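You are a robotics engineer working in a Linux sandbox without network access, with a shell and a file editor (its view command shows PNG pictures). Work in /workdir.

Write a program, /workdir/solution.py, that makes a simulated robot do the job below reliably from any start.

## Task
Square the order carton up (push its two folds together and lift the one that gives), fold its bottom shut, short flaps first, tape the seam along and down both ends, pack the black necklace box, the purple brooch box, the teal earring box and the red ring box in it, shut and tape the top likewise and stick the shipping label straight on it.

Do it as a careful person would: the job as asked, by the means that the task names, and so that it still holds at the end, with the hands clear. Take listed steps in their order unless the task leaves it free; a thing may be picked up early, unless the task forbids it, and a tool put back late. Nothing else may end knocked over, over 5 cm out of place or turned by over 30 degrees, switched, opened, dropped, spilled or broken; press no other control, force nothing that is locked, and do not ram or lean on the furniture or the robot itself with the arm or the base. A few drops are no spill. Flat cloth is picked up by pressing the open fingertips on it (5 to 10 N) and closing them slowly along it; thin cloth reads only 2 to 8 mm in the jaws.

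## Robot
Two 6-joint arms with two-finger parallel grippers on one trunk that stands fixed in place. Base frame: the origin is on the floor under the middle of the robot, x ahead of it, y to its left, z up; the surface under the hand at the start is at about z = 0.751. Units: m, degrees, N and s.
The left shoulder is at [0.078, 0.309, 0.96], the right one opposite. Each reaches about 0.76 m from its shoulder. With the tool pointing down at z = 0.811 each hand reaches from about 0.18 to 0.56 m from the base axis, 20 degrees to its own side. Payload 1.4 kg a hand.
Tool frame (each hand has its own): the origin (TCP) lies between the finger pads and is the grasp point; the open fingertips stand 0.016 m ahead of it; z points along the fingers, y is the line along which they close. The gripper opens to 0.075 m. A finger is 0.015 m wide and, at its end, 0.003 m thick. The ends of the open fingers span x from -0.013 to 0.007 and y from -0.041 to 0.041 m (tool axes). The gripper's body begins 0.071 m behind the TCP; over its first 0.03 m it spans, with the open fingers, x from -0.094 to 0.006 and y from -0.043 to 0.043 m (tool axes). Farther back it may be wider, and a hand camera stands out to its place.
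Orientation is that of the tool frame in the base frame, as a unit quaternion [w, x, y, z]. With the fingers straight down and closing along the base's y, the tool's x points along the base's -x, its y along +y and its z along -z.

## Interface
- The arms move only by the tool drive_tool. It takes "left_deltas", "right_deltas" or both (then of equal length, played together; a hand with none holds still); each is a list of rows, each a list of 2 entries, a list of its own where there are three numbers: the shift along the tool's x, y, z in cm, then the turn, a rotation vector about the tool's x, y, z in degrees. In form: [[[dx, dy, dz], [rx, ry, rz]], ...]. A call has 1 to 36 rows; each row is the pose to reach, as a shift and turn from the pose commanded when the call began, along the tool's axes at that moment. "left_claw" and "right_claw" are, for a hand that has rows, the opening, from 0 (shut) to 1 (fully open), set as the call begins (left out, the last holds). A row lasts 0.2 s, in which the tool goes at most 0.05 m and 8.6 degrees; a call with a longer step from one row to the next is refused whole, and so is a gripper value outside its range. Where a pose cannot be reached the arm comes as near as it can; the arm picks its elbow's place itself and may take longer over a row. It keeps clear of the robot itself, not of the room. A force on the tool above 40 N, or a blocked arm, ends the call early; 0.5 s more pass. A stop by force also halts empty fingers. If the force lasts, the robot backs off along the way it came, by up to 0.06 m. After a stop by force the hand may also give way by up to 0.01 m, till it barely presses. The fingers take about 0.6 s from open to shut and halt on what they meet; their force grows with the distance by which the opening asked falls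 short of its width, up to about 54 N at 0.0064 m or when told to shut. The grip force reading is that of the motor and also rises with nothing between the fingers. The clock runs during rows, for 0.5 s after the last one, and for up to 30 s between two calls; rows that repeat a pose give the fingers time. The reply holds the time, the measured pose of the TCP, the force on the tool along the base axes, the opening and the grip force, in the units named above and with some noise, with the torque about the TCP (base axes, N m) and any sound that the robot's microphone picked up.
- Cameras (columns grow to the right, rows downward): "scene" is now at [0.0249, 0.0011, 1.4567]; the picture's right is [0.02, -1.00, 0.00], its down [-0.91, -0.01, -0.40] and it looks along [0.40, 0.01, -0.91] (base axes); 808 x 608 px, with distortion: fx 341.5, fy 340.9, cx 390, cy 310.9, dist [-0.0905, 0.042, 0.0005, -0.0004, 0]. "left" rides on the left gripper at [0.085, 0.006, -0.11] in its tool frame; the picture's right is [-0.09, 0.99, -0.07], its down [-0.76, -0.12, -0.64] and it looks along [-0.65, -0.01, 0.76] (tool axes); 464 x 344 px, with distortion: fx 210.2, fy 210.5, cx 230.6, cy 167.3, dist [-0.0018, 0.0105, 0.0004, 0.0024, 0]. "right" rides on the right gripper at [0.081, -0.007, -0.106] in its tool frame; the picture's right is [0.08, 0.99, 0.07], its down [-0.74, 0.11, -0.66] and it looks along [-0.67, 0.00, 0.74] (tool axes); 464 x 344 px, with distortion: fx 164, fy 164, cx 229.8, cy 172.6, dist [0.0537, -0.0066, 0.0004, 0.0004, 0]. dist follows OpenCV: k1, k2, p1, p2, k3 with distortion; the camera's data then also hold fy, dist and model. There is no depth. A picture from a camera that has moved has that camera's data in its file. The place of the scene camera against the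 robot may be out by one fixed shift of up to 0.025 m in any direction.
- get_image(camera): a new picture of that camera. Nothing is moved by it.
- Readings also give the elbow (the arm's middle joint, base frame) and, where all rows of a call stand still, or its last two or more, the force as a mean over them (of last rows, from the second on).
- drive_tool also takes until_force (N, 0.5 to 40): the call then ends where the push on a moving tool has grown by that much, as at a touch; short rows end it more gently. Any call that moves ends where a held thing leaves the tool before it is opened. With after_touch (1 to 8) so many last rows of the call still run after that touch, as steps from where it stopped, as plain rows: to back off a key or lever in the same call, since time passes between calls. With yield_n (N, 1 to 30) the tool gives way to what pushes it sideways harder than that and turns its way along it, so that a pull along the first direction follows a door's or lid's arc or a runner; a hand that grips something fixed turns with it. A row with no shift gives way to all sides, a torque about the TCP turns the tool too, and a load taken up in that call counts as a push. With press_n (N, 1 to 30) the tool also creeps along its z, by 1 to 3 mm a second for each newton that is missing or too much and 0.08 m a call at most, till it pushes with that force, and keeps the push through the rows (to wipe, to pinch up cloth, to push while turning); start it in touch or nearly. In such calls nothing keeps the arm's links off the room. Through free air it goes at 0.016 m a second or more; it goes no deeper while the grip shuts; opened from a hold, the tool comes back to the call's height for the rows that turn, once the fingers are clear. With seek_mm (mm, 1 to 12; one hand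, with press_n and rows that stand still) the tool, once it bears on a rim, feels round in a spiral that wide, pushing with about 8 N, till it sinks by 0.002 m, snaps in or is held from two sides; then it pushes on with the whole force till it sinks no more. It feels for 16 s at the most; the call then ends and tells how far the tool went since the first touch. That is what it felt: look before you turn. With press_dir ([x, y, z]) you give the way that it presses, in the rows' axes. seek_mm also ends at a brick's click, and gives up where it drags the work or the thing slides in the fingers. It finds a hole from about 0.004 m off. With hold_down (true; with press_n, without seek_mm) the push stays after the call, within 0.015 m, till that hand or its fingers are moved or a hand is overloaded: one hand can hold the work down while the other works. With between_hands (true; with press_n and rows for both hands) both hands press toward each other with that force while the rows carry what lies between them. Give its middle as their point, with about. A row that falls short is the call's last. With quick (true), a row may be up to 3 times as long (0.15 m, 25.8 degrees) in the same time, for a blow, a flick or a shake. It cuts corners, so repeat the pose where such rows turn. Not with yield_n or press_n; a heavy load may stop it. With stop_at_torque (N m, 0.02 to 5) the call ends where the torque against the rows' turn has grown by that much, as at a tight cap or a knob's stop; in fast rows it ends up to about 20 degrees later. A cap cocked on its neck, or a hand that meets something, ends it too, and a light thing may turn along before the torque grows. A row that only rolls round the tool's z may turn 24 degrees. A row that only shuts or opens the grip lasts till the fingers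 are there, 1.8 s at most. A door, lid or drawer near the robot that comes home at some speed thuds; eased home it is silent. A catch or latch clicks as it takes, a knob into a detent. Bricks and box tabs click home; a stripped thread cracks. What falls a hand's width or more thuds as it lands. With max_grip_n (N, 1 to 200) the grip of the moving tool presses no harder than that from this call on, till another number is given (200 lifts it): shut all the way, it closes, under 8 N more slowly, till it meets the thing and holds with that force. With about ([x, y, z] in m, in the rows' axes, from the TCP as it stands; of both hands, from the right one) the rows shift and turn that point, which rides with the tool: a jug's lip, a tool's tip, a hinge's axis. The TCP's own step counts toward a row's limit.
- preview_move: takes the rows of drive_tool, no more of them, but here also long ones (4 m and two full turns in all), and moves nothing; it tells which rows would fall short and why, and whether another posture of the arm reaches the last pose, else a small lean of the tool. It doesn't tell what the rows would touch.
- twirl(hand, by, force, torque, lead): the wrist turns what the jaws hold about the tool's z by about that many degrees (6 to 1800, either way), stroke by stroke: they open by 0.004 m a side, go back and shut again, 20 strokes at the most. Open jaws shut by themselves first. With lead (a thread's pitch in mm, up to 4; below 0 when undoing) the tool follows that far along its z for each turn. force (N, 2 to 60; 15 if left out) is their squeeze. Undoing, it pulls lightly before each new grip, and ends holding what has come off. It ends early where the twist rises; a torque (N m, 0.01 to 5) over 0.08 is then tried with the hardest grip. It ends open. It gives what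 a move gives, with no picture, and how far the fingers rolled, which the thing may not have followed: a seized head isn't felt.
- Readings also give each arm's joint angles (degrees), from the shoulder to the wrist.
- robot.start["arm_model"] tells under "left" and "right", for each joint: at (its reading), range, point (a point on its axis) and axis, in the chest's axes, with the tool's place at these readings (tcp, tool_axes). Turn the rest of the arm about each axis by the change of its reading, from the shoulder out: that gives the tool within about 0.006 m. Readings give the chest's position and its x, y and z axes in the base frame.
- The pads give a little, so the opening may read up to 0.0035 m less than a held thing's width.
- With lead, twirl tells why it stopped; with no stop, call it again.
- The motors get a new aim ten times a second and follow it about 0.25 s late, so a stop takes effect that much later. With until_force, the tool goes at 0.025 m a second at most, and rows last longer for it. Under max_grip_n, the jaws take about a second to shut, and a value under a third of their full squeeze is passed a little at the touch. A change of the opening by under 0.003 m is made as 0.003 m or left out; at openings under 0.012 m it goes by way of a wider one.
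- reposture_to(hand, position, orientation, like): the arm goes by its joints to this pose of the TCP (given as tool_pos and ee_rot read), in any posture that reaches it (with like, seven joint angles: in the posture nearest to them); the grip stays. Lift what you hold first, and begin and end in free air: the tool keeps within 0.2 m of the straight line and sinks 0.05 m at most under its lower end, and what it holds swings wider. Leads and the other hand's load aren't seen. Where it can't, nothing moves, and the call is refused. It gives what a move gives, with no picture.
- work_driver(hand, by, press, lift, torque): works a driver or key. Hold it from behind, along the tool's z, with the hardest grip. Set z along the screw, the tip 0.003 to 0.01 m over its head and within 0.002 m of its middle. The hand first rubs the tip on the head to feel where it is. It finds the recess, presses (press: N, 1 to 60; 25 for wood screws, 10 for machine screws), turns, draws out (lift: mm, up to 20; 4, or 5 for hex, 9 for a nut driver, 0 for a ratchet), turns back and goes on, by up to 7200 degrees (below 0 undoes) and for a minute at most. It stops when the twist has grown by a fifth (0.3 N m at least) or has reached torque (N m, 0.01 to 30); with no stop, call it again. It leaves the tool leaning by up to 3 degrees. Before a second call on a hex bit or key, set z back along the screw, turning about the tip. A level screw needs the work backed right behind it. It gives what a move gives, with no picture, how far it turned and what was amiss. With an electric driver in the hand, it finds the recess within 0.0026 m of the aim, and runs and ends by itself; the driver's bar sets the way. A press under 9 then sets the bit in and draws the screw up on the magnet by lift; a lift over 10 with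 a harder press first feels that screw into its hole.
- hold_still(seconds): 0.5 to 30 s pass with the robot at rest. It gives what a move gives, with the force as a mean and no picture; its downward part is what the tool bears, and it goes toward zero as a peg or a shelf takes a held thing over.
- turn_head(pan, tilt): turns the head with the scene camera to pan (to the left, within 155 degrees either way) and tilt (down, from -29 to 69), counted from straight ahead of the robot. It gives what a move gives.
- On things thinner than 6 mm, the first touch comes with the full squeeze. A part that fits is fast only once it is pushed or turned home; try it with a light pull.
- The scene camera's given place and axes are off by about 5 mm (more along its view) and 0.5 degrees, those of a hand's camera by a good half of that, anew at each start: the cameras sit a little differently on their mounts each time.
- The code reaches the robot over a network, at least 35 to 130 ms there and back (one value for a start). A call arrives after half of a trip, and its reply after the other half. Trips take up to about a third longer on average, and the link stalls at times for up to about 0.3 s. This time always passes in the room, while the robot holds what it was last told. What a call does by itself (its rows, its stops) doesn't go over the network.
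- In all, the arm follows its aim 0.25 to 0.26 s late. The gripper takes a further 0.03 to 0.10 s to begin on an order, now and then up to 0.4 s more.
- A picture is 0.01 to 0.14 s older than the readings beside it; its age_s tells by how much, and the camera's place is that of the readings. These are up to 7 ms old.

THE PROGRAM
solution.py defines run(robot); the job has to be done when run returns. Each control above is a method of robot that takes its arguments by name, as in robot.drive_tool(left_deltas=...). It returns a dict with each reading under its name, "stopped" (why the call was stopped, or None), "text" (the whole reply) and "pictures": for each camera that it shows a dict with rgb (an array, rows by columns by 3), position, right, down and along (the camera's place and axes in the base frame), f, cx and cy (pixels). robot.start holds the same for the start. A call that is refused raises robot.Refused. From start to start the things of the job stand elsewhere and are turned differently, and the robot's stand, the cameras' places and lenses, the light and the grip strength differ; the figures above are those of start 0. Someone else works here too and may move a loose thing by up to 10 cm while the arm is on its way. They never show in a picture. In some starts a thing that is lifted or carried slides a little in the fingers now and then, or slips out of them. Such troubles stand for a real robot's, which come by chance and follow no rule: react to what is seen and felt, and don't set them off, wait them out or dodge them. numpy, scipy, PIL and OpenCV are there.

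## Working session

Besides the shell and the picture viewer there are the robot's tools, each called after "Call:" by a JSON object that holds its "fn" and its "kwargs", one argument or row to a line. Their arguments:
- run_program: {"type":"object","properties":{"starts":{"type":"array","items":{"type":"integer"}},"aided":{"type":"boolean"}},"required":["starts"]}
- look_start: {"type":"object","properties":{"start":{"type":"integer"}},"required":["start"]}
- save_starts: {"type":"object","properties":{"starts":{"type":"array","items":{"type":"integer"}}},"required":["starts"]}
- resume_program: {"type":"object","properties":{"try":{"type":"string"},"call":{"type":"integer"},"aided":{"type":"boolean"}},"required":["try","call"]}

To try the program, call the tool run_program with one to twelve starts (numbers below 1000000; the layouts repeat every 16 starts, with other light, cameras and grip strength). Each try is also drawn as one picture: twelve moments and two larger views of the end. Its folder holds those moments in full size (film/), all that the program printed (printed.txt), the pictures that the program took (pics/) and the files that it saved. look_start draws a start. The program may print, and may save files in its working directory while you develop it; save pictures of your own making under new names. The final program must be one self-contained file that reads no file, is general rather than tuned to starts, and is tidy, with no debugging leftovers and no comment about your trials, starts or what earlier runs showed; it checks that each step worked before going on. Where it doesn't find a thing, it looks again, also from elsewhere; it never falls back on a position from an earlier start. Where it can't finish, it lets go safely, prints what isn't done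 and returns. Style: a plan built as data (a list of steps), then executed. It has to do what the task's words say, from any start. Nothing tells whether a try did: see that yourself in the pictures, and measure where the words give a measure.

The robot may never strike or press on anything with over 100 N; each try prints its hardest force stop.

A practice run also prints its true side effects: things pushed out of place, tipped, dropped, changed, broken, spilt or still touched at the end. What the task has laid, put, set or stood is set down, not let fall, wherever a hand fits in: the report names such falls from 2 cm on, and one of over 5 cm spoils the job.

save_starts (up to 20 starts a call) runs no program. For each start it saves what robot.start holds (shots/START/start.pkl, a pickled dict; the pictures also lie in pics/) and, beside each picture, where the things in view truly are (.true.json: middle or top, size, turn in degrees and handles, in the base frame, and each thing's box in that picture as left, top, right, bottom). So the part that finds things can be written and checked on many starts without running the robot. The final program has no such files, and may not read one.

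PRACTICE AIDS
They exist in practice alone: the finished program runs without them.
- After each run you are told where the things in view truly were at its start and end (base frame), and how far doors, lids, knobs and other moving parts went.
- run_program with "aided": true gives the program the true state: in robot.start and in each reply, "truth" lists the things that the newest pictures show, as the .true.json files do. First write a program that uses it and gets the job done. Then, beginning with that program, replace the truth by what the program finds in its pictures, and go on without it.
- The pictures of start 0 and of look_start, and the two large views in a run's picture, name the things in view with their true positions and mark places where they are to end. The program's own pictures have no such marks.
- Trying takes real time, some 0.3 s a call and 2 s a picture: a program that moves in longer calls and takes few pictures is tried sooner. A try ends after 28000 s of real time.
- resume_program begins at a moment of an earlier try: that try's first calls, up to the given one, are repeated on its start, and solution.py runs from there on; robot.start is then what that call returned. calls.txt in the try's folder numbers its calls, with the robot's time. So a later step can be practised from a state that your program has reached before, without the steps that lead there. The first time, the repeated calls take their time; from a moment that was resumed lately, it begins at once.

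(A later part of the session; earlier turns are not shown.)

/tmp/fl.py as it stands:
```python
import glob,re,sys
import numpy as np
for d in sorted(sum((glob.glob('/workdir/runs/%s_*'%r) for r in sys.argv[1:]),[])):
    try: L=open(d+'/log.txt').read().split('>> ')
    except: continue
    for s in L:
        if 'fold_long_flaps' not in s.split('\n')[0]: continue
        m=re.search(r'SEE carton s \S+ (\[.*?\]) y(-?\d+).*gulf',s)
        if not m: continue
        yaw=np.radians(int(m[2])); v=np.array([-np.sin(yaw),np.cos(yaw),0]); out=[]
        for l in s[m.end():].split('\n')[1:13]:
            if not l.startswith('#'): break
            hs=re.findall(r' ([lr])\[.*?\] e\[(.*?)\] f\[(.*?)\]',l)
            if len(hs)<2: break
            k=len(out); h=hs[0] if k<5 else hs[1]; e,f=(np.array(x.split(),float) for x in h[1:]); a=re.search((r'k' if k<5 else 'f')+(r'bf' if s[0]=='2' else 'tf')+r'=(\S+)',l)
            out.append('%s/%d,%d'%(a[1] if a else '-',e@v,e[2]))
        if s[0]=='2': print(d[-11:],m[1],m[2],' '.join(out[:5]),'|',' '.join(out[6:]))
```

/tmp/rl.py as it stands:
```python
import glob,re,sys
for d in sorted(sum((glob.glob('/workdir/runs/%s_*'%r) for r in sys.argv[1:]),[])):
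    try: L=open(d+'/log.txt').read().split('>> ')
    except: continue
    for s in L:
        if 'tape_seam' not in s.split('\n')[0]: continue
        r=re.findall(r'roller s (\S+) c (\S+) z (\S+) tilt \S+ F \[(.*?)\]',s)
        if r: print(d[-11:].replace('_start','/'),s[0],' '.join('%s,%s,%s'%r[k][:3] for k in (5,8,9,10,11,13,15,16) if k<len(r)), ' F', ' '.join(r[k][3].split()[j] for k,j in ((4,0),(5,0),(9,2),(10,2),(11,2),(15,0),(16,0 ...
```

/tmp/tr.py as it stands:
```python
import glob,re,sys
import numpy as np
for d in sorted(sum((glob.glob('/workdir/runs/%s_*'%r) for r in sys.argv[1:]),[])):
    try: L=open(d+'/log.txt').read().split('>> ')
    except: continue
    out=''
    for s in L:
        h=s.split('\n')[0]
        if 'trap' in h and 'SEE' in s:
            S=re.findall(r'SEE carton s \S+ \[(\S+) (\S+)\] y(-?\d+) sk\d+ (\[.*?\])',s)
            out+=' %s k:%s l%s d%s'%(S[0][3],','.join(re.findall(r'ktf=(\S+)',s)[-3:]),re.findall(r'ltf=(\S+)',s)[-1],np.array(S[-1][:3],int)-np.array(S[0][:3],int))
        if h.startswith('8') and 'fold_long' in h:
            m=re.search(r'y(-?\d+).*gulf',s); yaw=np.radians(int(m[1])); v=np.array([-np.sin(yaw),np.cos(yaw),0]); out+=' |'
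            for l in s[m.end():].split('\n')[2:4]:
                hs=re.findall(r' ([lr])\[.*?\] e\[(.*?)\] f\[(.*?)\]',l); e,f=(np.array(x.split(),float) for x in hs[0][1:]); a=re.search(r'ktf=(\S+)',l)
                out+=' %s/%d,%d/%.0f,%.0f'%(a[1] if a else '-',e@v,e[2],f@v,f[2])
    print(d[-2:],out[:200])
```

Call:
{"fn": "run_program", "kwargs": {
  "starts": [112,113,114,115,116,117,118,119,122,125,126,127],
  "aided": true
}}

```text
start 112: the program ran to its end; ended at 937 s after 545 calls; force stops 0; side effects: none; picture: runs/095_start112/film.png
truly, at the start (base frame, m): order carton middle [0.407, -0.197, 0.753], turned -122.0 degrees; black necklace box middle [0.35, 0.165, 0.765], turned 89.0 degrees; order carton inside top [0.371, -0.175, 0.827], turned -122.0 degrees; purple brooch box middle [0.334, 0.034, 0.767], turned 172.0 degrees; teal earring box middle [0.469, 0.064, 0.766], turned -102.0 degrees; red ring box middle [0.47, 0.169, 0.771], turned -96.0 degrees; shipping label middle [0.589, 0.061, 0.826], turned -97.0 degrees; order carton back bottom flap middle [0.259, -0.276, 0.761], turned to 0.0 degrees (shut 90.0, open 0.0); order carton front bottom flap middle [0.335, -0.153, 0.753], turned to 0.0 degrees (shut 90.0, open 0.0); order carton back wall middle [0.331, -0.321, 0.761], turned to 178.0 degrees (shut 90.0, open 0.0); order carton left bottom flap middle [0.355, -0.127, 0.759], turned to 0.0 degrees (shut 90.0, open 0.0); order carton left wall middle [0.424, -0.169, 0.759], turned to 2.0 degrees (shut 90.0, open 0.0); order carton back top flap middle [0.403, -0.365, 0.761], turned to 0.0 degrees (shut 90.0, open 0.0); order carton front top flap middle [0.479, -0.241, 0.753], turned to 0.0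 degrees (shut 90.0, open 0.0); order carton left top flap middle [0.493, -0.212, 0.759], turned to 0.0 degrees (shut 90.0, open 0.0); red tape gun middle [0.433, -0.507, 0.78], turned 7.0 degrees
truly, at the end (base frame, m): red ring box middle [0.489, -0.277, 0.777], turned 137.0 degrees; shipping label middle [0.444, -0.245, 0.849], turned -134.0 degrees
truly, parts that move: order carton back bottom flap turns from 90 (shut) to 0 (open) degrees: 0 at the start, -7 to 90.3 on the way, 90 at the end; order carton front bottom flap turns from 90 (shut) to 0 (open) degrees: 0 at the start, -1.8 to 90.4 on the way, 90.1 at the end; order carton back wall turns from 90 (shut) to 0 (open) degrees: 178 at the start, 85.1 to 178 on the way, 92.6 at the end; order carton left bottom flap turns from 90 (shut) to 0 (open) degrees: 0 at the start, -0.2 to 160.2 on the way, 89.7 at the end; order carton left wall turns from 90 (shut) to 0 (open) degrees: 2 at the start, 2 to 135 on the way, 87.4 at the end; order carton back top flap turns from 90 (shut) to 0 (open) degrees: 0 at the start, -2.8 to 90.3 on the way, 90.3 at the end; order carton front top flap turns from 90 (shut) to 0 (open) degrees: 0 at the start, -1.1 to 90.3 on the way, 90.3 at the end; order carton left top flap turns from 90 (shut) to 0 (open) degrees: 0 at the start, -0.2 to 128.6 on the way, 90 at the end
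TROUBLE 8 take_gun a move was stopped (stopped in row 3 (right hand): the held thing left the tool; the commanded pose is now the measured one) #425
NO 8 is_taped
ALL DONE

start 113: the program ran to its end; ended at 909 s after 519 calls; force stops 0; side effects: none; picture: runs/095_start113/film.png
truly, at the start (base frame, m): order carton middle [0.395, -0.194, 0.748], turned -89.0 degrees; black necklace box middle [0.345, 0.16, 0.76], turned -179.0 degrees; order carton inside top [0.353, -0.194, 0.822], turned -89.0 degrees; purple brooch box middle [0.308, 0.044, 0.762], turned -125.0 degrees; teal earring box middle [0.43, 0.061, 0.761], turned -117.0 degrees; red ring box middle [0.457, 0.141, 0.766], turned -132.0 degrees; shipping label middle [0.533, 0.03, 0.822], turned -90.0 degrees; order carton back bottom flap middle [0.313, -0.34, 0.756], turned to 0.0 degrees (shut 90.0, open 0.0); order carton back wall middle [0.397, -0.339, 0.756], turned to 178.0 degrees (shut 90.0, open 0.0); order carton front bottom flap middle [0.311, -0.195, 0.748], turned to 0.0 degrees (shut 90.0, open 0.0); order carton left bottom flap middle [0.314, -0.162, 0.754], turned to 0.0 degrees (shut 90.0, open 0.0); order carton left wall middle [0.395, -0.161, 0.754], turned to 2.0 degrees (shut 90.0, open 0.0); order carton back top flap middle [0.481, -0.337, 0.756], turned to 0.0 degrees (shut 90.0, open 0.0); order carton front top flap middle [0.479, -0.193, 0.748], turned to 0.0 degrees (shut 90.0, open 0.0); order carton left top flap middle [0.475, -0.16, 0.754], turned to 0.0 degrees (shut 90.0, open 0.0); red tape gun middle [0.447, -0.514, 0.775], turned 19.0 degrees
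truly, at the end (base frame, m): order carton inside top [0.454, -0.217, 0.753], turned 132.0 degrees; red ring box middle [0.485, -0.278, 0.773], turned -136.0 degrees; shipping label middle [0.437, -0.238, 0.844], turned -138.0 degrees
truly, parts that move: order carton back bottom flap turns from 90 (shut) to 0 (open) degrees: 0 at the start, -10.3 to 90.3 on the way, 90 at the end; order carton back wall turns from 90 (shut) to 0 (open) degrees: 178 at the start, 45 to 178 on the way, 92.7 at the end; order carton front bottom flap turns from 90 (shut) to 0 (open) degrees: 0 at the start, -5.7 to 90.4 on the way, 90 at the end; order carton left bottom flap turns from 90 (shut) to 0 (open) degrees: 0 at the start, 0 to 163.9 on the way, 89.9 at the end; order carton left wall turns from 90 (shut) to 0 (open) degrees: 2 at the start, 2 to 135 on the way, 87.3 at the end; order carton back top flap turns from 90 (shut) to 0 (open) degrees: 0 at the start, -2.7 to 90.3 on the way, 90.3 at the end; order carton front top flap turns from 90 (shut) to 0 (open) degrees: 0 at the start, -1 to 90.4 on the way, 90.3 at the end; order carton left top flap turns from 90 (shut) to 0 (open) degrees: 0 at the start, -0.7 to 128.6 on the way, 90 at the end
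TROUBLE 7 pack_box the red ring box is not between the fingers #329
NO 7 is_packed
ALL DONE

start 114: the program ran to its end; ended at 919 s after 519 calls; force stops 0; side effects: none; picture: runs/095_start114/film.png
truly, at the start (base frame, m): order carton middle [0.402, -0.263, 0.756], turned -14.0 degrees; black necklace box middle [0.342, 0.07, 0.769], turned -110.0 degrees; order carton inside top [0.392, -0.304, 0.83], turned -14.0 degrees; purple brooch box middle [0.332, -0.029, 0.771], turned 73.0 degrees; teal earring box middle [0.425, -0.071, 0.77], turned -86.0 degrees; red ring box middle [0.472, 0.055, 0.775], turned -76.0 degrees; shipping label middle [0.575, -0.05, 0.83], turned -101.0 degrees; order carton left bottom flap middle [0.351, -0.333, 0.762], turned to 0.0 degrees (shut 90.0, open 0.0); order carton left wall middle [0.37, -0.255, 0.762], turned to 2.0 degrees (shut 90.0, open 0.0); order carton front bottom flap middle [0.381, -0.345, 0.756], turned to 0.0 degrees (shut 90.0, open 0.0); order carton left top flap middle [0.389, -0.177, 0.762], turned to 0.0 degrees (shut 90.0, open 0.0); order carton front top flap middle [0.422, -0.181, 0.756], turned to 0.0 degrees (shut 90.0, open 0.0); order carton back bottom flap middle [0.522, -0.379, 0.765], turned to 0.0 degrees (shut 90.0, open 0.0); order carton back wall middle [0.542, -0.298, 0.765], turned to 178.0 degrees (shut 90.0, open 0.0); flower brooch middle [0.557, 0.351, 0.76], turned 176.0 degrees; order carton back top flap middle [0.562, -0.216, 0.765], turned to 0.0 degrees (shut 90.0, open 0.0)
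truly, at the end (base frame, m): order carton inside top [0.456, -0.214, 0.762], turned 133.0 degrees; red ring box middle [0.484, -0.269, 0.781], turned 133.0 degrees; shipping label middle [0.434, -0.231, 0.853], turned -138.0 degrees
truly, parts that move: order carton left bottom flap turns from 90 (shut) to 0 (open) degrees: 0 at the start, 0 to 165.2 on the way, 89.8 at the end; order carton left wall turns from 90 (shut) to 0 (open) degrees: 2 at the start, 2 to 135 on the way, 87.6 at the end; order carton front bottom flap turns from 90 (shut) to 0 (open) degrees: 0 at the start, -4.3 to 90.4 on the way, 90 at the end; order carton left top flap turns from 90 (shut) to 0 (open) degrees: 0 at the start, -0.1 to 128.6 on the way, 90 at the end; order carton front top flap turns from 90 (shut) to 0 (open) degrees: 0 at the start, -0.7 to 90.4 on the way, 90.3 at the end; order carton back bottom flap turns from 90 (shut) to 0 (open) degrees: 0 at the start, -7.2 to 90.3 on the way, 90 at the end; order carton back wall turns from 90 (shut) to 0 (open) degrees: 178 at the start, 45 to 178 on the way, 92.4 at the end; order carton back top flap turns from 90 (shut) to 0 (open) degrees: 0 at the start, -2.1 to 90.3 on the way, 90.3 at the end
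ALL DONE

start 115: the program ran to its end; ended at 862 s after 512 calls; force stops 0; side effects: none; picture: runs/095_start115/film.png
truly, at the start (base frame, m): order carton middle [0.466, -0.13, 0.746], turned -87.0 degrees; black necklace box middle [0.392, 0.201, 0.759], turned -120.0 degrees; order carton inside top [0.424, -0.132, 0.82], turned -87.0 degrees; purple brooch box middle [0.351, 0.082, 0.761], turned -90.0 degrees; teal earring box middle [0.457, 0.096, 0.76], turned -101.0 degrees; red ring box middle [0.498, 0.204, 0.765], turned -83.0 degrees; shipping label middle [0.595, 0.101, 0.82], turned -95.0 degrees; order carton left bottom flap middle [0.384, -0.101, 0.752], turned to 0.0 degrees (shut 90.0, open 0.0); order carton front bottom flap middle [0.382, -0.133, 0.746], turned to 0.0 degrees (shut 90.0, open 0.0); order carton back bottom flap middle [0.389, -0.278, 0.755], turned to 0.0 degrees (shut 90.0, open 0.0); order carton left wall middle [0.465, -0.097, 0.752], turned to 2.0 degrees (shut 90.0, open 0.0); order carton back wall middle [0.473, -0.274, 0.755], turned to 178.0 degrees (shut 90.0, open 0.0); order carton left top flap middle [0.545, -0.093, 0.752], turned to 0.0 degrees (shut 90.0, open 0.0); order carton front top flap middle [0.55, -0.126, 0.746], turned to 0.0 degrees (shut 90.0, open 0.0); order carton back top flap middle [0.557, -0.271, 0.755], turned to 0.0 degrees (shut 90.0, open 0.0); label feeder middle [0.621, 0.098, 0.782], turned -95.0 degrees
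truly, at the end (base frame, m): red ring box middle [0.489, -0.271, 0.771], turned 132.0 degrees; shipping label middle [0.439, -0.232, 0.843], turned -139.0 degrees
truly, parts that move: order carton left bottom flap turns from 90 (shut) to 0 (open) degrees: 0 at the start, 0 to 161.5 on the way, 89.9 at the end; order carton front bottom flap turns from 90 (shut) to 0 (open) degrees: 0 at the start, -2.5 to 90.4 on the way, 90 at the end; order carton back bottom flap turns from 90 (shut) to 0 (open) degrees: 0 at the start, -7.9 to 90.3 on the way, 90 at the end; order carton left wall turns from 90 (shut) to 0 (open) degrees: 2 at the start, 2 to 135 on the way, 87.3 at the end; order carton back wall turns from 90 (shut) to 0 (open) degrees: 178 at the start, 45 to 178 on the way, 92.7 at the end; order carton left top flap turns from 90 (shut) to 0 (open) degrees: 0 at the start, -0.2 to 128.6 on the way, 90 at the end; order carton front top flap turns from 90 (shut) to 0 (open) degrees: 0 at the start, -0.6 to 90.4 on the way, 90.3 at the end; order carton back top flap turns from 90 (shut) to 0 (open) degrees: 0 at the start, -3 to 90.3 on the way, 90.3 at the end
TROUBLE 7 pack_box the red ring box is not between the fingers #321
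NO 7 is_packed
ALL DONE

start 116: the program ran to its end; ended at 900 s after 508 calls; force stops 0; side effects: none; picture: runs/095_start116/film.png
truly, at the start (base frame, m): order carton middle [0.477, -0.191, 0.746], turned -84.0 degrees; black necklace box middle [0.321, 0.123, 0.758], turned 115.0 degrees; order carton inside top [0.435, -0.195, 0.82], turned -84.0 degrees; purple brooch box middle [0.253, 0.003, 0.76], turned 168.0 degrees; teal earring box middle [0.393, 0.051, 0.759], turned -86.0 degrees; red ring box middle [0.445, 0.15, 0.764], turned -36.0 degrees; shipping label middle [0.531, 0.061, 0.82], turned -84.0 degrees; flower brooch middle [0.459, 0.455, 0.749], turned -174.0 degrees; order carton left bottom flap middle [0.393, -0.166, 0.752], turned to 0.0 degrees (shut 90.0, open 0.0); order slip middle [0.482, 0.333, 0.745], turned -69.0 degrees; order carton front bottom flap middle [0.393, -0.199, 0.746], turned to 0.0 degrees (shut 90.0, open 0.0); bead bracelet middle [0.469, 0.557, 0.751]; order carton left wall middle [0.474, -0.158, 0.752], turned to 2.0 degrees (shut 90.0, open 0.0); order carton back bottom flap middle [0.407, -0.343, 0.754], turned to 0.0 degrees (shut 90.0, open 0.0); gift box lid middle [0.589, 0.464, 0.771], turned -171.0 degrees; gift box middle [0.589, 0.464, 0.759], turned -171.0 degrees
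truly, at the end (base frame, m): order carton inside top [0.456, -0.215, 0.751], turned 133.0 degrees; red ring box middle [0.49, -0.272, 0.771], turned 133.0 degrees; shipping label middle [0.438, -0.235, 0.842], turned -137.0 degrees
truly, parts that move: order carton left bottom flap turns from 90 (shut) to 0 (open) degrees: 0 at the start, -0.4 to 164.6 on the way, 89.9 at the end; order carton front bottom flap turns from 90 (shut) to 0 (open) degrees: 0 at the start, -1.2 to 90.4 on the way, 90.1 at the end; order carton left wall turns from 90 (shut) to 0 (open) degrees: 2 at the start, 2 to 135 on the way, 87.5 at the end; order carton back bottom flap turns from 90 (shut) to 0 (open) degrees: 0 at the start, -6.1 to 90.3 on the way, 90 at the end; order carton left top flap turns from 90 (shut) to 0 (open) degrees: 0 at the start, 0 to 128.6 on the way, 90 at the end; order carton front top flap turns from 90 (shut) to 0 (open) degrees: 0 at the start, -1.4 to 90.4 on the way, 90.3 at the end; order carton back wall turns from 90 (shut) to 0 (open) degrees: 178 at the start, 45 to 178 on the way, 92.5 at the end; eyelet press lever turns from 0 (shut) to 50 (open) degrees: -0 at the start, -0 to -0 on the way, -0 at the end
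ALL DONE

start 117: the program ran to its end; ended at 953 s after 540 calls; force stops 0; side effects: none; picture: runs/095_start117/film.png
truly, at the start (base frame, m): order carton middle [0.475, -0.264, 0.758], turned -75.0 degrees; black necklace box middle [0.454, 0.093, 0.771], turned 178.0 degrees; order carton inside top [0.435, -0.275, 0.832], turned -75.0 degrees; purple brooch box middle [0.391, -0.053, 0.773], turned -123.0 degrees; teal earring box middle [0.516, -0.046, 0.772], turned -81.0 degrees; red ring box middle [0.558, 0.049, 0.777], turned -83.0 degrees; shipping label middle [0.644, -0.043, 0.832], turned -112.0 degrees; order carton left bottom flap middle [0.389, -0.253, 0.764], turned to 0.0 degrees (shut 90.0, open 0.0); order carton front bottom flap middle [0.394, -0.286, 0.758], turned to 0.0 degrees (shut 90.0, open 0.0); order carton left wall middle [0.467, -0.232, 0.764], turned to 2.0 degrees (shut 90.0, open 0.0); order carton back bottom flap middle [0.432, -0.426, 0.767], turned to 0.0 degrees (shut 90.0, open 0.0); order carton left top flap middle [0.545, -0.211, 0.764], turned to 0.0 degrees (shut 90.0, open 0.0); order carton back wall middle [0.513, -0.404, 0.767], turned to 178.0 degrees (shut 90.0, open 0.0); order carton front top flap middle [0.557, -0.242, 0.758], turned to 0.0 degrees (shut 90.0, open 0.0); order carton back top flap middle [0.594, -0.382, 0.767], turned to 0.0 degrees (shut 90.0, open 0.0); flower brooch middle [0.652, 0.35, 0.761], turned 176.0 degrees
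truly, at the end (base frame, m): red ring box middle [0.49, -0.272, 0.783], turned 135.0 degrees; shipping label middle [0.437, -0.234, 0.854], turned -136.0 degrees
truly, parts that move: order carton left bottom flap turns from 90 (shut) to 0 (open) degrees: 0 at the start, -0.5 to 164.1 on the way, 89.8 at the end; order carton front bottom flap turns from 90 (shut) to 0 (open) degrees: 0 at the start, -5.5 to 90.4 on the way, 90 at the end; order carton left wall turns from 90 (shut) to 0 (open) degrees: 2 at the start, 2 to 135 on the way, 87.4 at the end; order carton back bottom flap turns from 90 (shut) to 0 (open) degrees: 0 at the start, -8.7 to 90.3 on the way, 90 at the end; order carton left top flap turns from 90 (shut) to 0 (open) degrees: 0 at the start, -0.1 to 128.6 on the way, 90 at the end; order carton back wall turns from 90 (shut) to 0 (open) degrees: 178 at the start, 45 to 178 on the way, 92.7 at the end; order carton front top flap turns from 90 (shut) to 0 (open) degrees: 0 at the start, -0.9 to 90.3 on the way, 90.3 at the end; order carton back top flap turns from 90 (shut) to 0 (open) degrees: 0 at the start, -2.7 to 90.3 on the way, 90.3 at the end
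TROUBLE 6 pack_box the teal earring box is not between the fingers #325
NO 6 is_packed
ALL DONE

start 118: the program ran to its end; ended at 882 s after 519 calls; force stops 0; side effects: none; picture: runs/095_start118/film.png
truly, at the start (base frame, m): order carton middle [0.485, -0.188, 0.757], turned -92.0 degrees; black necklace box middle [0.434, 0.191, 0.77], turned -97.0 degrees; order carton inside top [0.443, -0.186, 0.831], turned -92.0 degrees; purple brooch box middle [0.436, 0.056, 0.772], turned -122.0 degrees; teal earring box middle [0.528, 0.078, 0.771], turned -124.0 degrees; red ring box middle [0.557, 0.179, 0.776], turned -98.0 degrees; shipping label middle [0.682, 0.063, 0.831], turned -100.0 degrees; order carton left bottom flap middle [0.406, -0.152, 0.763], turned to 0.0 degrees (shut 90.0, open 0.0); order carton front bottom flap middle [0.401, -0.185, 0.757], turned to 0.0 degrees (shut 90.0, open 0.0); order carton left wall middle [0.487, -0.155, 0.763], turned to 2.0 degrees (shut 90.0, open 0.0); order carton back bottom flap middle [0.396, -0.33, 0.766], turned to 0.0 degrees (shut 90.0, open 0.0); order carton back wall middle [0.48, -0.333, 0.766], turned to 178.0 degrees (shut 90.0, open 0.0); order carton left top flap middle [0.567, -0.158, 0.763], turned to 0.0 degrees (shut 90.0, open 0.0); order carton front top flap middle [0.57, -0.191, 0.757], turned to 0.0 degrees (shut 90.0, open 0.0); order carton back top flap middle [0.564, -0.336, 0.766], turned to 0.0 degrees (shut 90.0, open 0.0); label feeder middle [0.708, 0.059, 0.793], turned -100.0 degrees
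truly, at the end (base frame, m): order carton inside top [0.455, -0.215, 0.762], turned 134.0 degrees; red ring box middle [0.494, -0.273, 0.782], turned 135.0 degrees; shipping label middle [0.434, -0.233, 0.854], turned -137.0 degrees
truly, parts that move: order carton left bottom flap turns from 90 (shut) to 0 (open) degrees: 0 at the start, 0 to 164.8 on the way, 89.8 at the end; order carton front bottom flap turns from 90 (shut) to 0 (open) degrees: 0 at the start, -2.1 to 90.4 on the way, 90.1 at the end; order carton left wall turns from 90 (shut) to 0 (open) degrees: 2 at the start, 2 to 135 on the way, 87.3 at the end; order carton back bottom flap turns from 90 (shut) to 0 (open) degrees: 0 at the start, -6.8 to 90.3 on the way, 90.1 at the end; order carton back wall turns from 90 (shut) to 0 (open) degrees: 178 at the start, 45 to 178 on the way, 92.7 at the end; order carton left top flap turns from 90 (shut) to 0 (open) degrees: 0 at the start, -0.2 to 128.6 on the way, 90 at the end; order carton front top flap turns from 90 (shut) to 0 (open) degrees: 0 at the start, -0.9 to 90.4 on the way, 90.3 at the end; order carton back top flap turns from 90 (shut) to 0 (open) degrees: 0 at the start, -3.2 to 90.3 on the way, 90.3 at the end
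TROUBLE 2 take_gun a move was stopped (stopped in row 3 (right hand): the held thing left the tool; the commanded pose is now the measured one) #144
NO 2 is_taped
ALL DONE

start 119: the program ran to its end; ended at 832 s after 483 calls; force stops 0; side effects: none; picture: runs/095_start119/film.png
truly, at the start (base frame, m): order carton middle [0.462, -0.236, 0.755], turned -105.0 degrees; black necklace box middle [0.317, 0.195, 0.767], turned -85.0 degrees; order carton inside top [0.421, -0.225, 0.829], turned -105.0 degrees; purple brooch box middle [0.315, 0.069, 0.769], turned -83.0 degrees; teal earring box middle [0.455, 0.046, 0.768], turned -87.0 degrees; red ring box middle [0.437, 0.135, 0.773], turned -79.0 degrees; shipping label middle [0.57, 0.08, 0.829], turned -85.0 degrees; order carton left bottom flap middle [0.392, -0.183, 0.761], turned to 0.0 degrees (shut 90.0, open 0.0); order carton front bottom flap middle [0.381, -0.214, 0.755], turned to 0.0 degrees (shut 90.0, open 0.0); order carton left wall middle [0.47, -0.204, 0.761], turned to 2.0 degrees (shut 90.0, open 0.0); order carton back bottom flap middle [0.342, -0.353, 0.763], turned to 0.0 degrees (shut 90.0, open 0.0); order carton back wall middle [0.423, -0.376, 0.763], turned to 178.0 degrees (shut 90.0, open 0.0); order carton left top flap middle [0.548, -0.226, 0.761], turned to 0.0 degrees (shut 90.0, open 0.0); order carton front top flap middle [0.543, -0.258, 0.755], turned to 0.0 degrees (shut 90.0, open 0.0); flower brooch middle [0.506, 0.476, 0.758], turned -175.0 degrees; order slip middle [0.523, 0.356, 0.754], turned -37.0 degrees
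truly, at the end (base frame, m): order carton inside top [0.454, -0.214, 0.76], turned 134.0 degrees; red ring box middle [0.491, -0.274, 0.78], turned 133.0 degrees; shipping label middle [0.431, -0.23, 0.851], turned -136.0 degrees
truly, parts that move: order carton left bottom flap turns from 90 (shut) to 0 (open) degrees: 0 at the start, -0.1 to 164.2 on the way, 89.9 at the end; order carton front bottom flap turns from 90 (shut) to 0 (open) degrees: 0 at the start, -5.9 to 90.4 on the way, 90.1 at the end; order carton left wall turns from 90 (shut) to 0 (open) degrees: 2 at the start, 2 to 135 on the way, 87.3 at the end; order carton back bottom flap turns from 90 (shut) to 0 (open) degrees: 0 at the start, -7.1 to 90.3 on the way, 90 at the end; order carton back wall turns from 90 (shut) to 0 (open) degrees: 178 at the start, 45 to 178 on the way, 92.7 at the end; order carton left top flap turns from 90 (shut) to 0 (open) degrees: 0 at the start, -0.3 to 128.6 on the way, 90 at the end; order carton front top flap turns from 90 (shut) to 0 (open) degrees: 0 at the start, -1 to 90.3 on the way, 90.3 at the end; order carton back top flap turns from 90 (shut) to 0 (open) degrees: 0 at the start, -2.7 to 90.3 on the way, 90.3 at the end
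ALL DONE

start 122: the program ran to its end; ended at 897 s after 505 calls; force stops 0; side effects: none; picture: runs/095_start122/film.png
truly, at the start (base frame, m): order carton middle [0.531, -0.232, 0.758], turned -111.0 degrees; black necklace box middle [0.4, 0.118, 0.77], turned 75.0 degrees; order carton inside top [0.492, -0.217, 0.832], turned -111.0 degrees; purple brooch box middle [0.342, -0.016, 0.772], turned 149.0 degrees; teal earring box middle [0.52, -0.013, 0.771], turned -88.0 degrees; red ring box middle [0.525, 0.102, 0.776], turned -51.0 degrees; shipping label middle [0.628, -0.027, 0.831], turned -96.0 degrees; order carton back bottom flap middle [0.399, -0.336, 0.766], turned to 0.0 degrees (shut 90.0, open 0.0); order carton front bottom flap middle [0.452, -0.201, 0.758], turned to 0.0 degrees (shut 90.0, open 0.0); order carton left bottom flap middle [0.468, -0.172, 0.764], turned to 0.0 degrees (shut 90.0, open 0.0); order carton back wall middle [0.478, -0.367, 0.766], turned to 178.0 degrees (shut 90.0, open 0.0); order carton left wall middle [0.543, -0.202, 0.764], turned to 2.0 degrees (shut 90.0, open 0.0); order carton back top flap middle [0.556, -0.398, 0.766], turned to 0.0 degrees (shut 90.0, open 0.0); order carton front top flap middle [0.609, -0.263, 0.758], turned to 0.0 degrees (shut 90.0, open 0.0); order carton left top flap middle [0.618, -0.231, 0.764], turned to 0.0 degrees (shut 90.0, open 0.0); flower brooch middle [0.639, 0.374, 0.761], turned 174.0 degrees
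truly, at the end (base frame, m): red ring box middle [0.487, -0.272, 0.782], turned 132.0 degrees; shipping label middle [0.438, -0.228, 0.854], turned -137.0 degrees
truly, parts that move: order carton back bottom flap turns from 90 (shut) to 0 (open) degrees: 0 at the start, -8.2 to 90.3 on the way, 90 at the end; order carton front bottom flap turns from 90 (shut) to 0 (open) degrees: 0 at the start, -0.9 to 90.3 on the way, 90.1 at the end; order carton left bottom flap turns from 90 (shut) to 0 (open) degrees: 0 at the start, 0 to 163.3 on the way, 89.8 at the end; order carton back wall turns from 90 (shut) to 0 (open) degrees: 178 at the start, 45 to 178 on the way, 92.7 at the end; order carton left wall turns from 90 (shut) to 0 (open) degrees: 2 at the start, 2 to 135 on the way, 87.3 at the end; order carton back top flap turns from 90 (shut) to 0 (open) degrees: 0 at the start, -2.4 to 90.3 on the way, 90.3 at the end; order carton front top flap turns from 90 (shut) to 0 (open) degrees: 0 at the start, -0.4 to 90.3 on the way, 90.3 at the end; order carton left top flap turns from 90 (shut) to 0 (open) degrees: 0 at the start, -0.3 to 128.6 on the way, 90 at the end
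ALL DONE

start 125: the program ran to its end; ended at 844 s after 489 calls; force stops 0; side effects: none; picture: runs/095_start125/film.png
truly, at the start (base frame, m): black necklace box middle [0.342, 0.292, 0.762], turned 154.0 degrees; order carton inside top [0.433, -0.049, 0.824], turned -109.0 degrees; purple brooch box middle [0.351, 0.146, 0.764], turned -119.0 degrees; teal earring box middle [0.481, 0.152, 0.763], turned -81.0 degrees; red ring box middle [0.465, 0.256, 0.768], turned -65.0 degrees; shipping label middle [0.593, 0.178, 0.824], turned -82.0 degrees; order carton back bottom flap middle [0.347, -0.173, 0.758], turned to 0.0 degrees (shut 90.0, open 0.0); order carton front bottom flap middle [0.393, -0.036, 0.75], turned to 0.0 degrees (shut 90.0, open 0.0); order carton left bottom flap middle [0.406, -0.006, 0.756], turned to 0.0 degrees (shut 90.0, open 0.0); order carton back wall middle [0.426, -0.2, 0.758], turned to 178.0 degrees (shut 90.0, open 0.0); order carton left wall middle [0.483, -0.032, 0.756], turned to 2.0 degrees (shut 90.0, open 0.0); order carton back top flap middle [0.506, -0.227, 0.758], turned to 0.0 degrees (shut 90.0, open 0.0); order carton front top flap middle [0.552, -0.089, 0.75], turned to 0.0 degrees (shut 90.0, open 0.0); order carton left top flap middle [0.559, -0.057, 0.756], turned to 0.0 degrees (shut 90.0, open 0.0); label feeder middle [0.619, 0.181, 0.786], turned -82.0 degrees
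truly, at the end (base frame, m): red ring box middle [0.495, -0.284, 0.775], turned 134.0 degrees; shipping label middle [0.448, -0.245, 0.846], turned -137.0 degrees
truly, parts that move: order carton back bottom flap turns from 90 (shut) to 0 (open) degrees: 0 at the start, -7.2 to 90.3 on the way, 90.1 at the end; order carton front bottom flap turns from 90 (shut) to 0 (open) degrees: 0 at the start, -0.8 to 90.4 on the way, 90.1 at the end; order carton left bottom flap turns from 90 (shut) to 0 (open) degrees: 0 at the start, 0 to 164.9 on the way, 89.8 at the end; order carton back wall turns from 90 (shut) to 0 (open) degrees: 178 at the start, 45 to 178 on the way, 92.7 at the end; order carton left wall turns from 90 (shut) to 0 (open) degrees: 2 at the start, 2 to 135 on the way, 87.3 at the end; order carton back top flap turns from 90 (shut) to 0 (open) degrees: 0 at the start, -1.9 to 90.3 on the way, 90.3 at the end; order carton front top flap turns from 90 (shut) to 0 (open) degrees: 0 at the start, -1.1 to 90.3 on the way, 90.3 at the end; order carton left top flap turns from 90 (shut) to 0 (open) degrees: 0 at the start, -0.2 to 127.1 on the way, 90 at the end
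ALL DONE

start 126: the program ran to its end; ended at 843 s after 491 calls; force stops 0; side effects: none; picture: runs/095_start126/film.png
truly, at the start (base frame, m): order carton middle [0.486, -0.214, 0.757], turned -106.0 degrees; black necklace box middle [0.437, 0.129, 0.77], turned 14.0 degrees; order carton inside top [0.446, -0.202, 0.831], turned -106.0 degrees; purple brooch box middle [0.405, 0.022, 0.772], turned -95.0 degrees; teal earring box middle [0.542, 0.036, 0.771], turned -88.0 degrees; red ring box middle [0.607, 0.113, 0.776], turned -99.0 degrees; shipping label middle [0.685, -0.004, 0.831], turned -90.0 degrees; order carton front bottom flap middle [0.405, -0.191, 0.757], turned to 0.0 degrees (shut 90.0, open 0.0); order carton left bottom flap middle [0.417, -0.161, 0.763], turned to 0.0 degrees (shut 90.0, open 0.0); order carton back bottom flap middle [0.366, -0.331, 0.766], turned to 0.0 degrees (shut 90.0, open 0.0); order carton left wall middle [0.495, -0.182, 0.763], turned to 2.0 degrees (shut 90.0, open 0.0); order carton back wall middle [0.447, -0.353, 0.766], turned to 178.0 degrees (shut 90.0, open 0.0); order carton left top flap middle [0.573, -0.204, 0.763], turned to 0.0 degrees (shut 90.0, open 0.0); order carton front top flap middle [0.568, -0.236, 0.757], turned to 0.0 degrees (shut 90.0, open 0.0); order carton back top flap middle [0.528, -0.376, 0.766], turned to 0.0 degrees (shut 90.0, open 0.0)
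truly, at the end (base frame, m): red ring box middle [0.497, -0.282, 0.782], turned 43.0 degrees; shipping label middle [0.445, -0.241, 0.854], turned -136.0 degrees
truly, parts that move: order carton front bottom flap turns from 90 (shut) to 0 (open) degrees: 0 at the start, -1.5 to 90.3 on the way, 90 at the end; order carton left bottom flap turns from 90 (shut) to 0 (open) degrees: 0 at the start, 0 to 166.3 on the way, 89.8 at the end; order carton back bottom flap turns from 90 (shut) to 0 (open) degrees: 0 at the start, -7.4 to 90.3 on the way, 90 at the end; order carton left wall turns from 90 (shut) to 0 (open) degrees: 2 at the start, 2 to 135 on the way, 87.3 at the end; order carton back wall turns from 90 (shut) to 0 (open) degrees: 178 at the start, 45 to 178 on the way, 92.7 at the end; order carton left top flap turns from 90 (shut) to 0 (open) degrees: 0 at the start, 0 to 128.5 on the way, 90 at the end; order carton front top flap turns from 90 (shut) to 0 (open) degrees: 0 at the start, -0.7 to 90.3 on the way, 90.3 at the end; order carton back top flap turns from 90 (shut) to 0 (open) degrees: 0 at the start, -1.6 to 90.3 on the way, 90.3 at the end
ALL DONE

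start 127: the program ran to its end; ended at 828 s after 485 calls; force stops 0; side effects: none; picture: runs/095_start127/film.png
truly, at the start (base frame, m): order carton middle [0.456, -0.072, 0.743], turned -88.0 degrees; black necklace box middle [0.349, 0.254, 0.755], turned 80.0 degrees; order carton inside top [0.414, -0.074, 0.817], turned -88.0 degrees; purple brooch box middle [0.334, 0.165, 0.757], turned -141.0 degrees; teal earring box middle [0.449, 0.181, 0.756], turned -123.0 degrees; red ring box middle [0.473, 0.312, 0.761], turned -74.0 degrees; shipping label middle [0.594, 0.181, 0.816], turned -79.0 degrees; order carton front bottom flap middle [0.372, -0.075, 0.743], turned to 0.0 degrees (shut 90.0, open 0.0); order carton left bottom flap middle [0.374, -0.043, 0.749], turned to 0.0 degrees (shut 90.0, open 0.0); order carton back bottom flap middle [0.377, -0.22, 0.751], turned to 0.0 degrees (shut 90.0, open 0.0); order carton left wall middle [0.454, -0.04, 0.749], turned to 2.0 degrees (shut 90.0, open 0.0); order carton back wall middle [0.461, -0.217, 0.751], turned to 178.0 degrees (shut 90.0, open 0.0); order carton left top flap middle [0.535, -0.037, 0.749], turned to 0.0 degrees (shut 90.0, open 0.0); order carton front top flap middle [0.54, -0.069, 0.743], turned to 0.0 degrees (shut 90.0, open 0.0); order carton back top flap middle [0.545, -0.214, 0.751], turned to 0.0 degrees (shut 90.0, open 0.0); flower brooch middle [0.518, 0.578, 0.746], turned -174.0 degrees
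truly, at the end (base frame, m): red ring box middle [0.476, -0.272, 0.767], turned -46.0 degrees; shipping label middle [0.417, -0.232, 0.839], turned -138.0 degrees
truly, parts that move: order carton front bottom flap turns from 90 (shut) to 0 (open) degrees: 0 at the start, -5.4 to 90.4 on the way, 90.1 at the end; order carton left bottom flap turns from 90 (shut) to 0 (open) degrees: 0 at the start, 0 to 162.6 on the way, 89.9 at the end; order carton back bottom flap turns from 90 (shut) to 0 (open) degrees: 0 at the start, -9.5 to 90.3 on the way, 90 at the end; order carton left wall turns from 90 (shut) to 0 (open) degrees: 2 at the start, 2 to 135 on the way, 87.3 at the end; order carton back wall turns from 90 (shut) to 0 (open) degrees: 178 at the start, 45 to 178 on the way, 92.7 at the end; order carton left top flap turns from 90 (shut) to 0 (open) degrees: 0 at the start, -0.7 to 128.6 on the way, 90 at the end; order carton front top flap turns from 90 (shut) to 0 (open) degrees: 0 at the start, -1.1 to 90.3 on the way, 90.3 at the end; order carton back top flap turns from 90 (shut) to 0 (open) degrees: 0 at the start, -3 to 90.3 on the way, 90.3 at the end
ALL DONE
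```

```bash
cd /workdir; python3 /tmp/tr.py 095 | cut -c1-110; python3 /tmp/fl.py 095 | cut -c1-140; python3 /tmp/rl.py 095 | cut -c1-200 | head -30
```

```text
12  [1 66 -2 75] k:51,90,44 l84 d[-3 -7  3] | 90/-7,3/-1,-8 -/0,2/-1,-10 | 90/-14,1/-0,-8 -/-9,2/-0,-10
13  [0 69 -1 72] k:52,90,43 l84 d[-4 -7  1] | 90/-7,-1/-1,-8 -/0,-2/-1,-10
14  [1 72 -2 69] k:54,90,44 l84 d[ 0 -4  1] | 90/-10,-1/0,-7 -/-2,-1/0,-9
15  [1 69 -1 66] k:55,90,45 l84 d[-1 -1  1] | 90/-8,-2/0,-7 -/0,-1/-1,-10
16  [1 72 -1 75] k:51,84,40 l83 d[-2 -5  1] | 45/3,-1/-1,-2 90/-7,-3/0,-7
17  [0 72 -1 72] k:53,87,42 l83 d[-3 -8  2] | 90/-8,-1/0,-7 -/-1,-1/-1,-10
18  [1 72 -1 78] k:52,90,44 l84 d[-4 -5  1] | 90/-7,-2/-1,-8 -/-1,-1/-1,-10
19  [1 69 -2 78] k:52,90,43 l84 d[-5 -6  2] | 90/-5,0/-1,-8 -/0,1/-1,-10
22  [0 72 0 72] k:55,90,44 l84 d[-2 -4  0] | 90/-5,1/-1,-8 -/0,1/-1,-10
25  [1 69 -2 78] k:50,90,44 l84 d[-6 -7  3] | 90/-9,2/-1,-8 -/-2,2/-1,-10
26  [1 72 -2 75] k:51,86,42 l83 d[-6 -9  1] | 46/3,3/-1,-2 90/-7,2/0,-8
27  [1 69 -3 75] k:57,90,44 l84 d[ 0 -1  0] | 90/-6,0/0,-8 -/0,0/-1,-10
95_start112 [416 -195] -47 1.1/0,-4 9/8,-4 25/7,0 56/-4,0 90/-7,3 | 14/0,-1 28/-2,-3 47/-1,-3 63/-3,-5 79/-3,-3 90/0,0
95_start113 [418 -195] -47 -1/2,-4 7/7,-4 26/4,-3 57/-1,-6 90/-5,-1 | 16/1,1 21/-6,-5 42/-3,-6 60/-5,-7 77/-1,-3 88/0,1
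95_start114 [416 -192] -47 0/0,-6 7/5,-5 19/7,-2 49/-1,-2 90/-7,0 | 16/1,1 28/0,2 44/1,2 62/1,-2 75/1,0 89/2,0
95_start115 [416 -195] -47 0/2,-6 8/7,-5 25/5,-3 55/-2,-5 90/-5,-1 | 15/0,0 30/0,-1 46/-2,-1 64/-2,-4 80/-2,-3 90/0,2
95_start116 [419 -197] -47 0/1,-6 8/4,-3 17/7,-2 49/-2,-3 90/-8,-2 | 15/0,1 28/-1,0 48/1,-1 64/-1,-4 81/-1,-3 90/0,2
95_start117 [434 -194] -47 -1/0,-4 7/7,-3 17/8,1 60/-7,-6 90/-7,0 | 16/0,1 29/-1,-1 49/0,-3 64/-2,-4 81/-1,-4 90/0,1
95_start118 [434 -195] -47 0/1,-2 8/7,-3 25/2,1 54/-4,-2 90/-7,0 | 15/0,-1 27/-2,-1 48/1,-2 64/-2,-4 83/-1,-5 90/0,1
95_start118 [434 -195] -48 -/2,0 90/-11,-1 -/-8,-1 -/-9,-1 -/-8,-1 | 
95_start119 [417 -194] -47 0/1,-3 8/8,-3 24/7,1 57/-10,1 90/-4,2 | 14/0,0 28/-2,-2 46/-2,-3 63/-3,-4 79/0,-1 90/1,1
95_start122 [416 -193] -47 0/0,-4 8/6,-4 22/4,1 57/-7,-2 90/-7,1 | 16/0,0 28/0,1 45/1,-1 59/0,-2 73/0,1 87/2,0
95_start125 [438 -195] -47 -1/1,-3 8/6,-3 26/2,0 54/-2,-2 90/-6,3 | 15/0,-1 28/0,0 44/0,0 61/0,-2 78/0,-2 89/0,0
95_start126 [473 -197] -47 0/1,-7 7/7,-5 21/7,0 54/-3,-2 90/-8,1 | 14/0,-1 23/-6,-6 44/-3,-6 60/-5,-7 76/-3,-3 87/0,0
95_start127 [419 -196] -47 -3.0/0,-5 9/6,-3 23/6,-1 50/-2,1 90/-4,1 | 16/0,2 31/0,1 49/2,0 64/0,-2 80/0,-1 90/0,2
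95/112 2 -120,-2,-12 -96,0,15 -96,2,15 -16,6,17 92,-4,15 130,3,12 122,2,-10 122,1,-44  F 5.2 4.7 -6.3 -5.4 -6.2 -5.7 -4.6
95/112 8 -119,1,-9 -96,0,14 -95,1,15 -16,4,16 93,-2,15 129,3,13 122,0,-10 121,0,-44  F 4.8 4.7 -6.4 -5.5 -4.1 -6.2 -3.6
95/113 2 -119,-2,-8 -93,-1,14 -94,-0,14 -15,3,16 93,-3,13 128,1,11 121,-1,-9 121,-1,-45  F 4.9 4.5 -6.7 -5.8 -4.7 -6.4 -4.7
95/113 8 -119,0,-10 -95,-1,14 -96,1,14 -13,2,14 95,-3,13 129,2,10 122,-3,-12 121,-2,-46  F 4.9 4.7 -6.1 -5.7 -5.6 -7.4 -4.9
95/114 2 -118,-3,-11 -95,-1,16 -95,1,16 -15,3,16 92,-4,14 130,3,10 124,1,-11 123,0,-46  F 5.1 4.6 -6.2 -5.6 -4.9 -6.5 -4.8
95/114 8 -120,0,-9 -94,-1,16 -95,1,16 -16,4,17 93,-3,14 131,4,12 124,1,-12 123,0,-48  F 5.1 4.6 -6.4 -5.8 -4.7 -6.6 -4.5
95/115 2 -119,-1,-8 -96,-1,16 -96,2,16 -16,4,17 91,-4,16 131,3,13 123,2,-8 122,-0,-45  F 4.9 4.6 -6.1 -5.7 -5.2 -5.8 -5.
95/115 8 -120,2,-8 -93,-0,15 -95,2,16 -15,4,16 92,-2,16 130,3,13 123,2,-11 122,-1,-44  F 4.9 4.9 -6.5 -5.9 -4.9 -6.7 -5.3
95/116 2 -118,-1,-10 -95,-0,16 -96,3,16 -17,6,18 92,-2,17 131,3,12 121,1,-9 121,-0,-43  F 5. 4.7 -6.7 -5.9 -5. -5.8 -4.8
95/116 8 -119,1,-10 -95,2,15 -97,4,15 -17,4,16 92,-1,16 129,1,12 122,1,-13 122,-0,-46  F 5. 4.7 -6.7 -5.6 -4.7 -5.1 -4.4
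95/117 2 -118,-2,-11 -96,1,15 -97,3,16 -14,6,16 93,-1,15 129,3,12 122,2,-11 122,-0,-44  F 4.8 4.6 -6.2 -5.2 -4.7 -5.2 -4.3
95/117 8 -118,0,-10 -96,2,15 -97,4,15 -15,5,16 94,-0,15 128,1,13 122,1,-12 122,-1,-45  F 4.8 4.6 -5.9 -4.7 -4.5 -5.1 -4.3
95/118 2 -118,-2,-11 -96,1,17 -97,2,17 -15,6,17 91,-4,15 131,2,12 122,1,-8 121,1,-42  F 4.9 4.6 -6.5 -5.2 -5.5 -6.2 -4.5
95/118 8 -117,0,-9 -95,2,15 -96,3,16 -18,5,17 93,-1,15 130,4,12 122,0,-11 121,-0,-44  F 4.7 4.5 -6.7 -5.6 -5.7 -6.6 -4.4
95/119 2 -117,-2,-11 -98,1,18 -97,3,18 -17,7,19 89,-4,16 134,4,9 122,2,-9 121,1,-45  F 4.8 4.6 -6.5 -5.6 -4.2 -5.4 -4.
95/119 8 -117,2,-9 -96,2,17 -96,4,17 -17,6,18 95,1,16 130,5,14 122,0,-11 121,0,-43  F 4.9 4.5 -5.9 -5.6 -4.9 -5.8 -4.1
95/122 2 -120,-1,-10 -97,0,14 -95,2,14 -12,3,15 95,-2,15 128,1,12 122,-1,-12 122,-1,-45  F 5. 4.6 -5.8 -5.6 -4.9 -5.7 -4.5
95/122 8 -120,1,-9 -94,-1,13 -93,1,13 -12,2,14 97,-1,13 129,1,11 122,-1,-12 122,-2,-46  F 4.9 4.6 -5.5 -5.1 -4.8 -6.2 -5.1
95/125 2 -120,-4,-13 -95,-1,16 -96,0,16 -18,5,17 91,-3,15 133,-0,7 123,-1,-13 123,-2,-49  F 5.1 4.8 -6.8 -5.7 -5.1 -5.7 -5.
95/125 8 -120,2,-7 -96,-1,14 -96,1,14 -15,2,15 94,-3,14 129,1,11 122,-1,-13 120,-3,-47  F 4.9 4.6 -6.4 -5.8 -4.6 -5.1 -3.6
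95/126 2 -120,-2,-11 -95,-1,15 -94,1,15 -13,3,15 96,-2,14 131,2,11 121,-2,-11 120,-2,-43  F 5.1 4.6 -6. -5.3 -5.8 -5.9 -5.1
95/126 8 -120,2,-8 -96,-1,14 -95,2,15 -15,3,15 95,-2,14 130,1,11 121,-1,-11 121,-2,-44  F 4.9 4.6 -6.3 -5.8 -5. -5.5 -4.6
95/127 2 -119,-3,-11 -100,2,16 -103,3,18 -18,6,19 90,-4,18 130,3,12 123,3,-11 123,2,-46  F 5.1 4.7 -6.5 -5.8 -4.8 -5. -4.1
95/127 8 -119,0,-8 -96,1,16 -97,5,16 -18,7,18 93,1,17 130,2,11 124,0,-13 124,0,-46  F 4.9 4.7 -6.1 -5. -4. -6.7 -4.9
```

```bash
cd /workdir && ./final.sh && sed -n 1,32p solution.py; grep -n "#" solution.py | grep -v "^[0-9]*:# ------" | cut -c1-170; grep -n -i "print(\|open(\|pickle\|truth\|debug\|import \|\bstarts\?\b\|trial\|sleep" solution.py | cut -c1-150
```

```text
undefined set()
unused set() set()
2686 lines; longest 148
"""Packs an order: squares a flat carton up, tapes its bottom, packs four boxes, tapes the top and sticks the label on.

The job is the list PLAN at the end of this file. Before it come the arms' model, the cameras and their calibration,
the room with its route finder, the finders for the things, and the actions of which the steps are made.
Lengths are in metres, angles in degrees and forces in newtons; a pose is a pair of a point and a matrix of axes.
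"""
import math
from collections import namedtuple
from contextlib import suppress
from functools import cached_property, partial
from itertools import pairwise, product

import cv2
import numpy as np
from scipy.optimize import least_squares
from scipy.sparse import csr_matrix
from scipy.spatial.distance import cdist
from scipy.spatial.transform import Rotation as Rot

X, Y, Z = np.eye(3)
LEVEL, NONE = X + Y, np.zeros(3)
HANDS = ("left", "right")
FULL_GAP = 0.075
TIP = np.array([0.0, 0.0, 0.015])


def cross(a, b):
    return np.array([a[1] * b[2] - a[2] * b[1], a[2] * b[0] - a[0] * b[2], a[0] * b[1] - a[1] * b[0]])


def unit(v):
    v = np.asarray(v, float)
1079:# The carton's places (x, y, yaw) at which the arms have reach to spare, the best one first.
1874:# For each hand: its short flap, how far it bends it, and its usual lean. An empty carton has room for more than a full one.
2119:# The roller's way: along the seam from its middle, height over the lid, the gun's tilt,
2120:# the push along and up, and the length of a row. Each part ends with a stretch on which tape is laid.
2346:# Where a box is set down in the carton (along, across), at which end the hand's camera is, the hand's pitch and lean,
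2347:# the grip's offset from the box's middle, and how far the box is then slid across.
2610:# Each step is a list of actions, which pass over what is done already, and the test that it has worked.
7:import math
8:from collections import namedtuple
9:from contextlib import suppress
10:from functools import cached_property, partial
11:from itertools import pairwise, product
13:import cv2
14:import numpy as np
15:from scipy.optimize import least_squares
16:from scipy.sparse import csr_matrix
17:from scipy.spatial.distance import cdist
18:from scipy.spatial.transform import Rotation as Rot
179:    def __init__(self, hand, start):
187:        self.read(start)
188:        model = start.get("arm_model")
272:        self.arm = {h: Arm(h, robot.start) for h in HANDS}
274:        self.reply = robot.start
275:        self.seat = {h: self.camera_seat(h, robot.start) for h in HANDS if h in robot.start.get("pictures", ())}
278:    def camera_seat(hand, start):
280:        view, axes = View(start["pictures"][hand]), Rot.from_quat(np.roll(start[hand + "_ee_rot"], -1)).as_matrix()
281:        return (start[hand + "_tool_pos"] - view.p) @ view.R, view.R.T @ axes
503:            return (sums[:, b, d] - sums[:, a, d] - sums[:, b, c] + sums[:, a, c]) / ((b.start - a.start) * (d.start - c.start))
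524:    start = np.einsum("ni,nij->nj", eye - blocks[:, :3], axes)[..., None]
526:    middle, span = -start * slowness, half * np.abs(slowness)
1653:        (_, start, way), (places, end, _) = pushed(before, push * LEVEL), pushed(before, push)
1655:        faults = [0.012 - space(outline).min(1) for outline in outlines] + [0.022 - space(start - 0.015 * way), 0.36 - places[:, 0]]
1656:        faults += [limit for p in (start - 0.015 * way, end) for limit in (0.245 - p[:, 0], p[:, 0] - 0.64)]
1710:    u, start, hard = c.R[:, 0], max(0, c.skew - 3), 14 + 3 * job.troubles.count(STILL_FLAT)
1719:    job.go("left", hands(start, 0.005, 0.05)["left"], 0)
1720:    job.go("right", hands(start, 0.013, 0.05)["right"], 0)
1722:    job.move({"left": hands(start, 0.003, 0.012)["left"], "right": hands(start, 0.013, 0.015)["right"]}, step=0.015)
1723:    job.move({"left": hands(start)["left"], "right": hands(start, 0.013)["right"]}, step=0.005, push={"left": -6 * Z})
1724:    lift([start], 0.005, 0, 6, NONE, rest=1)
1725:    lift([start], 0.005, 5, 6, -7 * u, rest=4)
1727:    lift([start + 4.7], 0.002, hard, 6, -(hard + 3) * u)
1728:    lift([start + 9.5], 0.003, hard, 6, -(hard + 3) * u)
1729:    lift([start + 15, start + 20], 0.006, 7, 3, -8 * u)
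1730:    lift(np.linspace(start + 25, 40, 4), 0.013, 4, 0, -4 * u - Z)
2683:            print(f"Given up, because {job.troubles[-1]}. Not done: {'; '.join(later.what for later in PLAN[k:])}.")
2685:    print("The order is packed, taped and labelled.")
```

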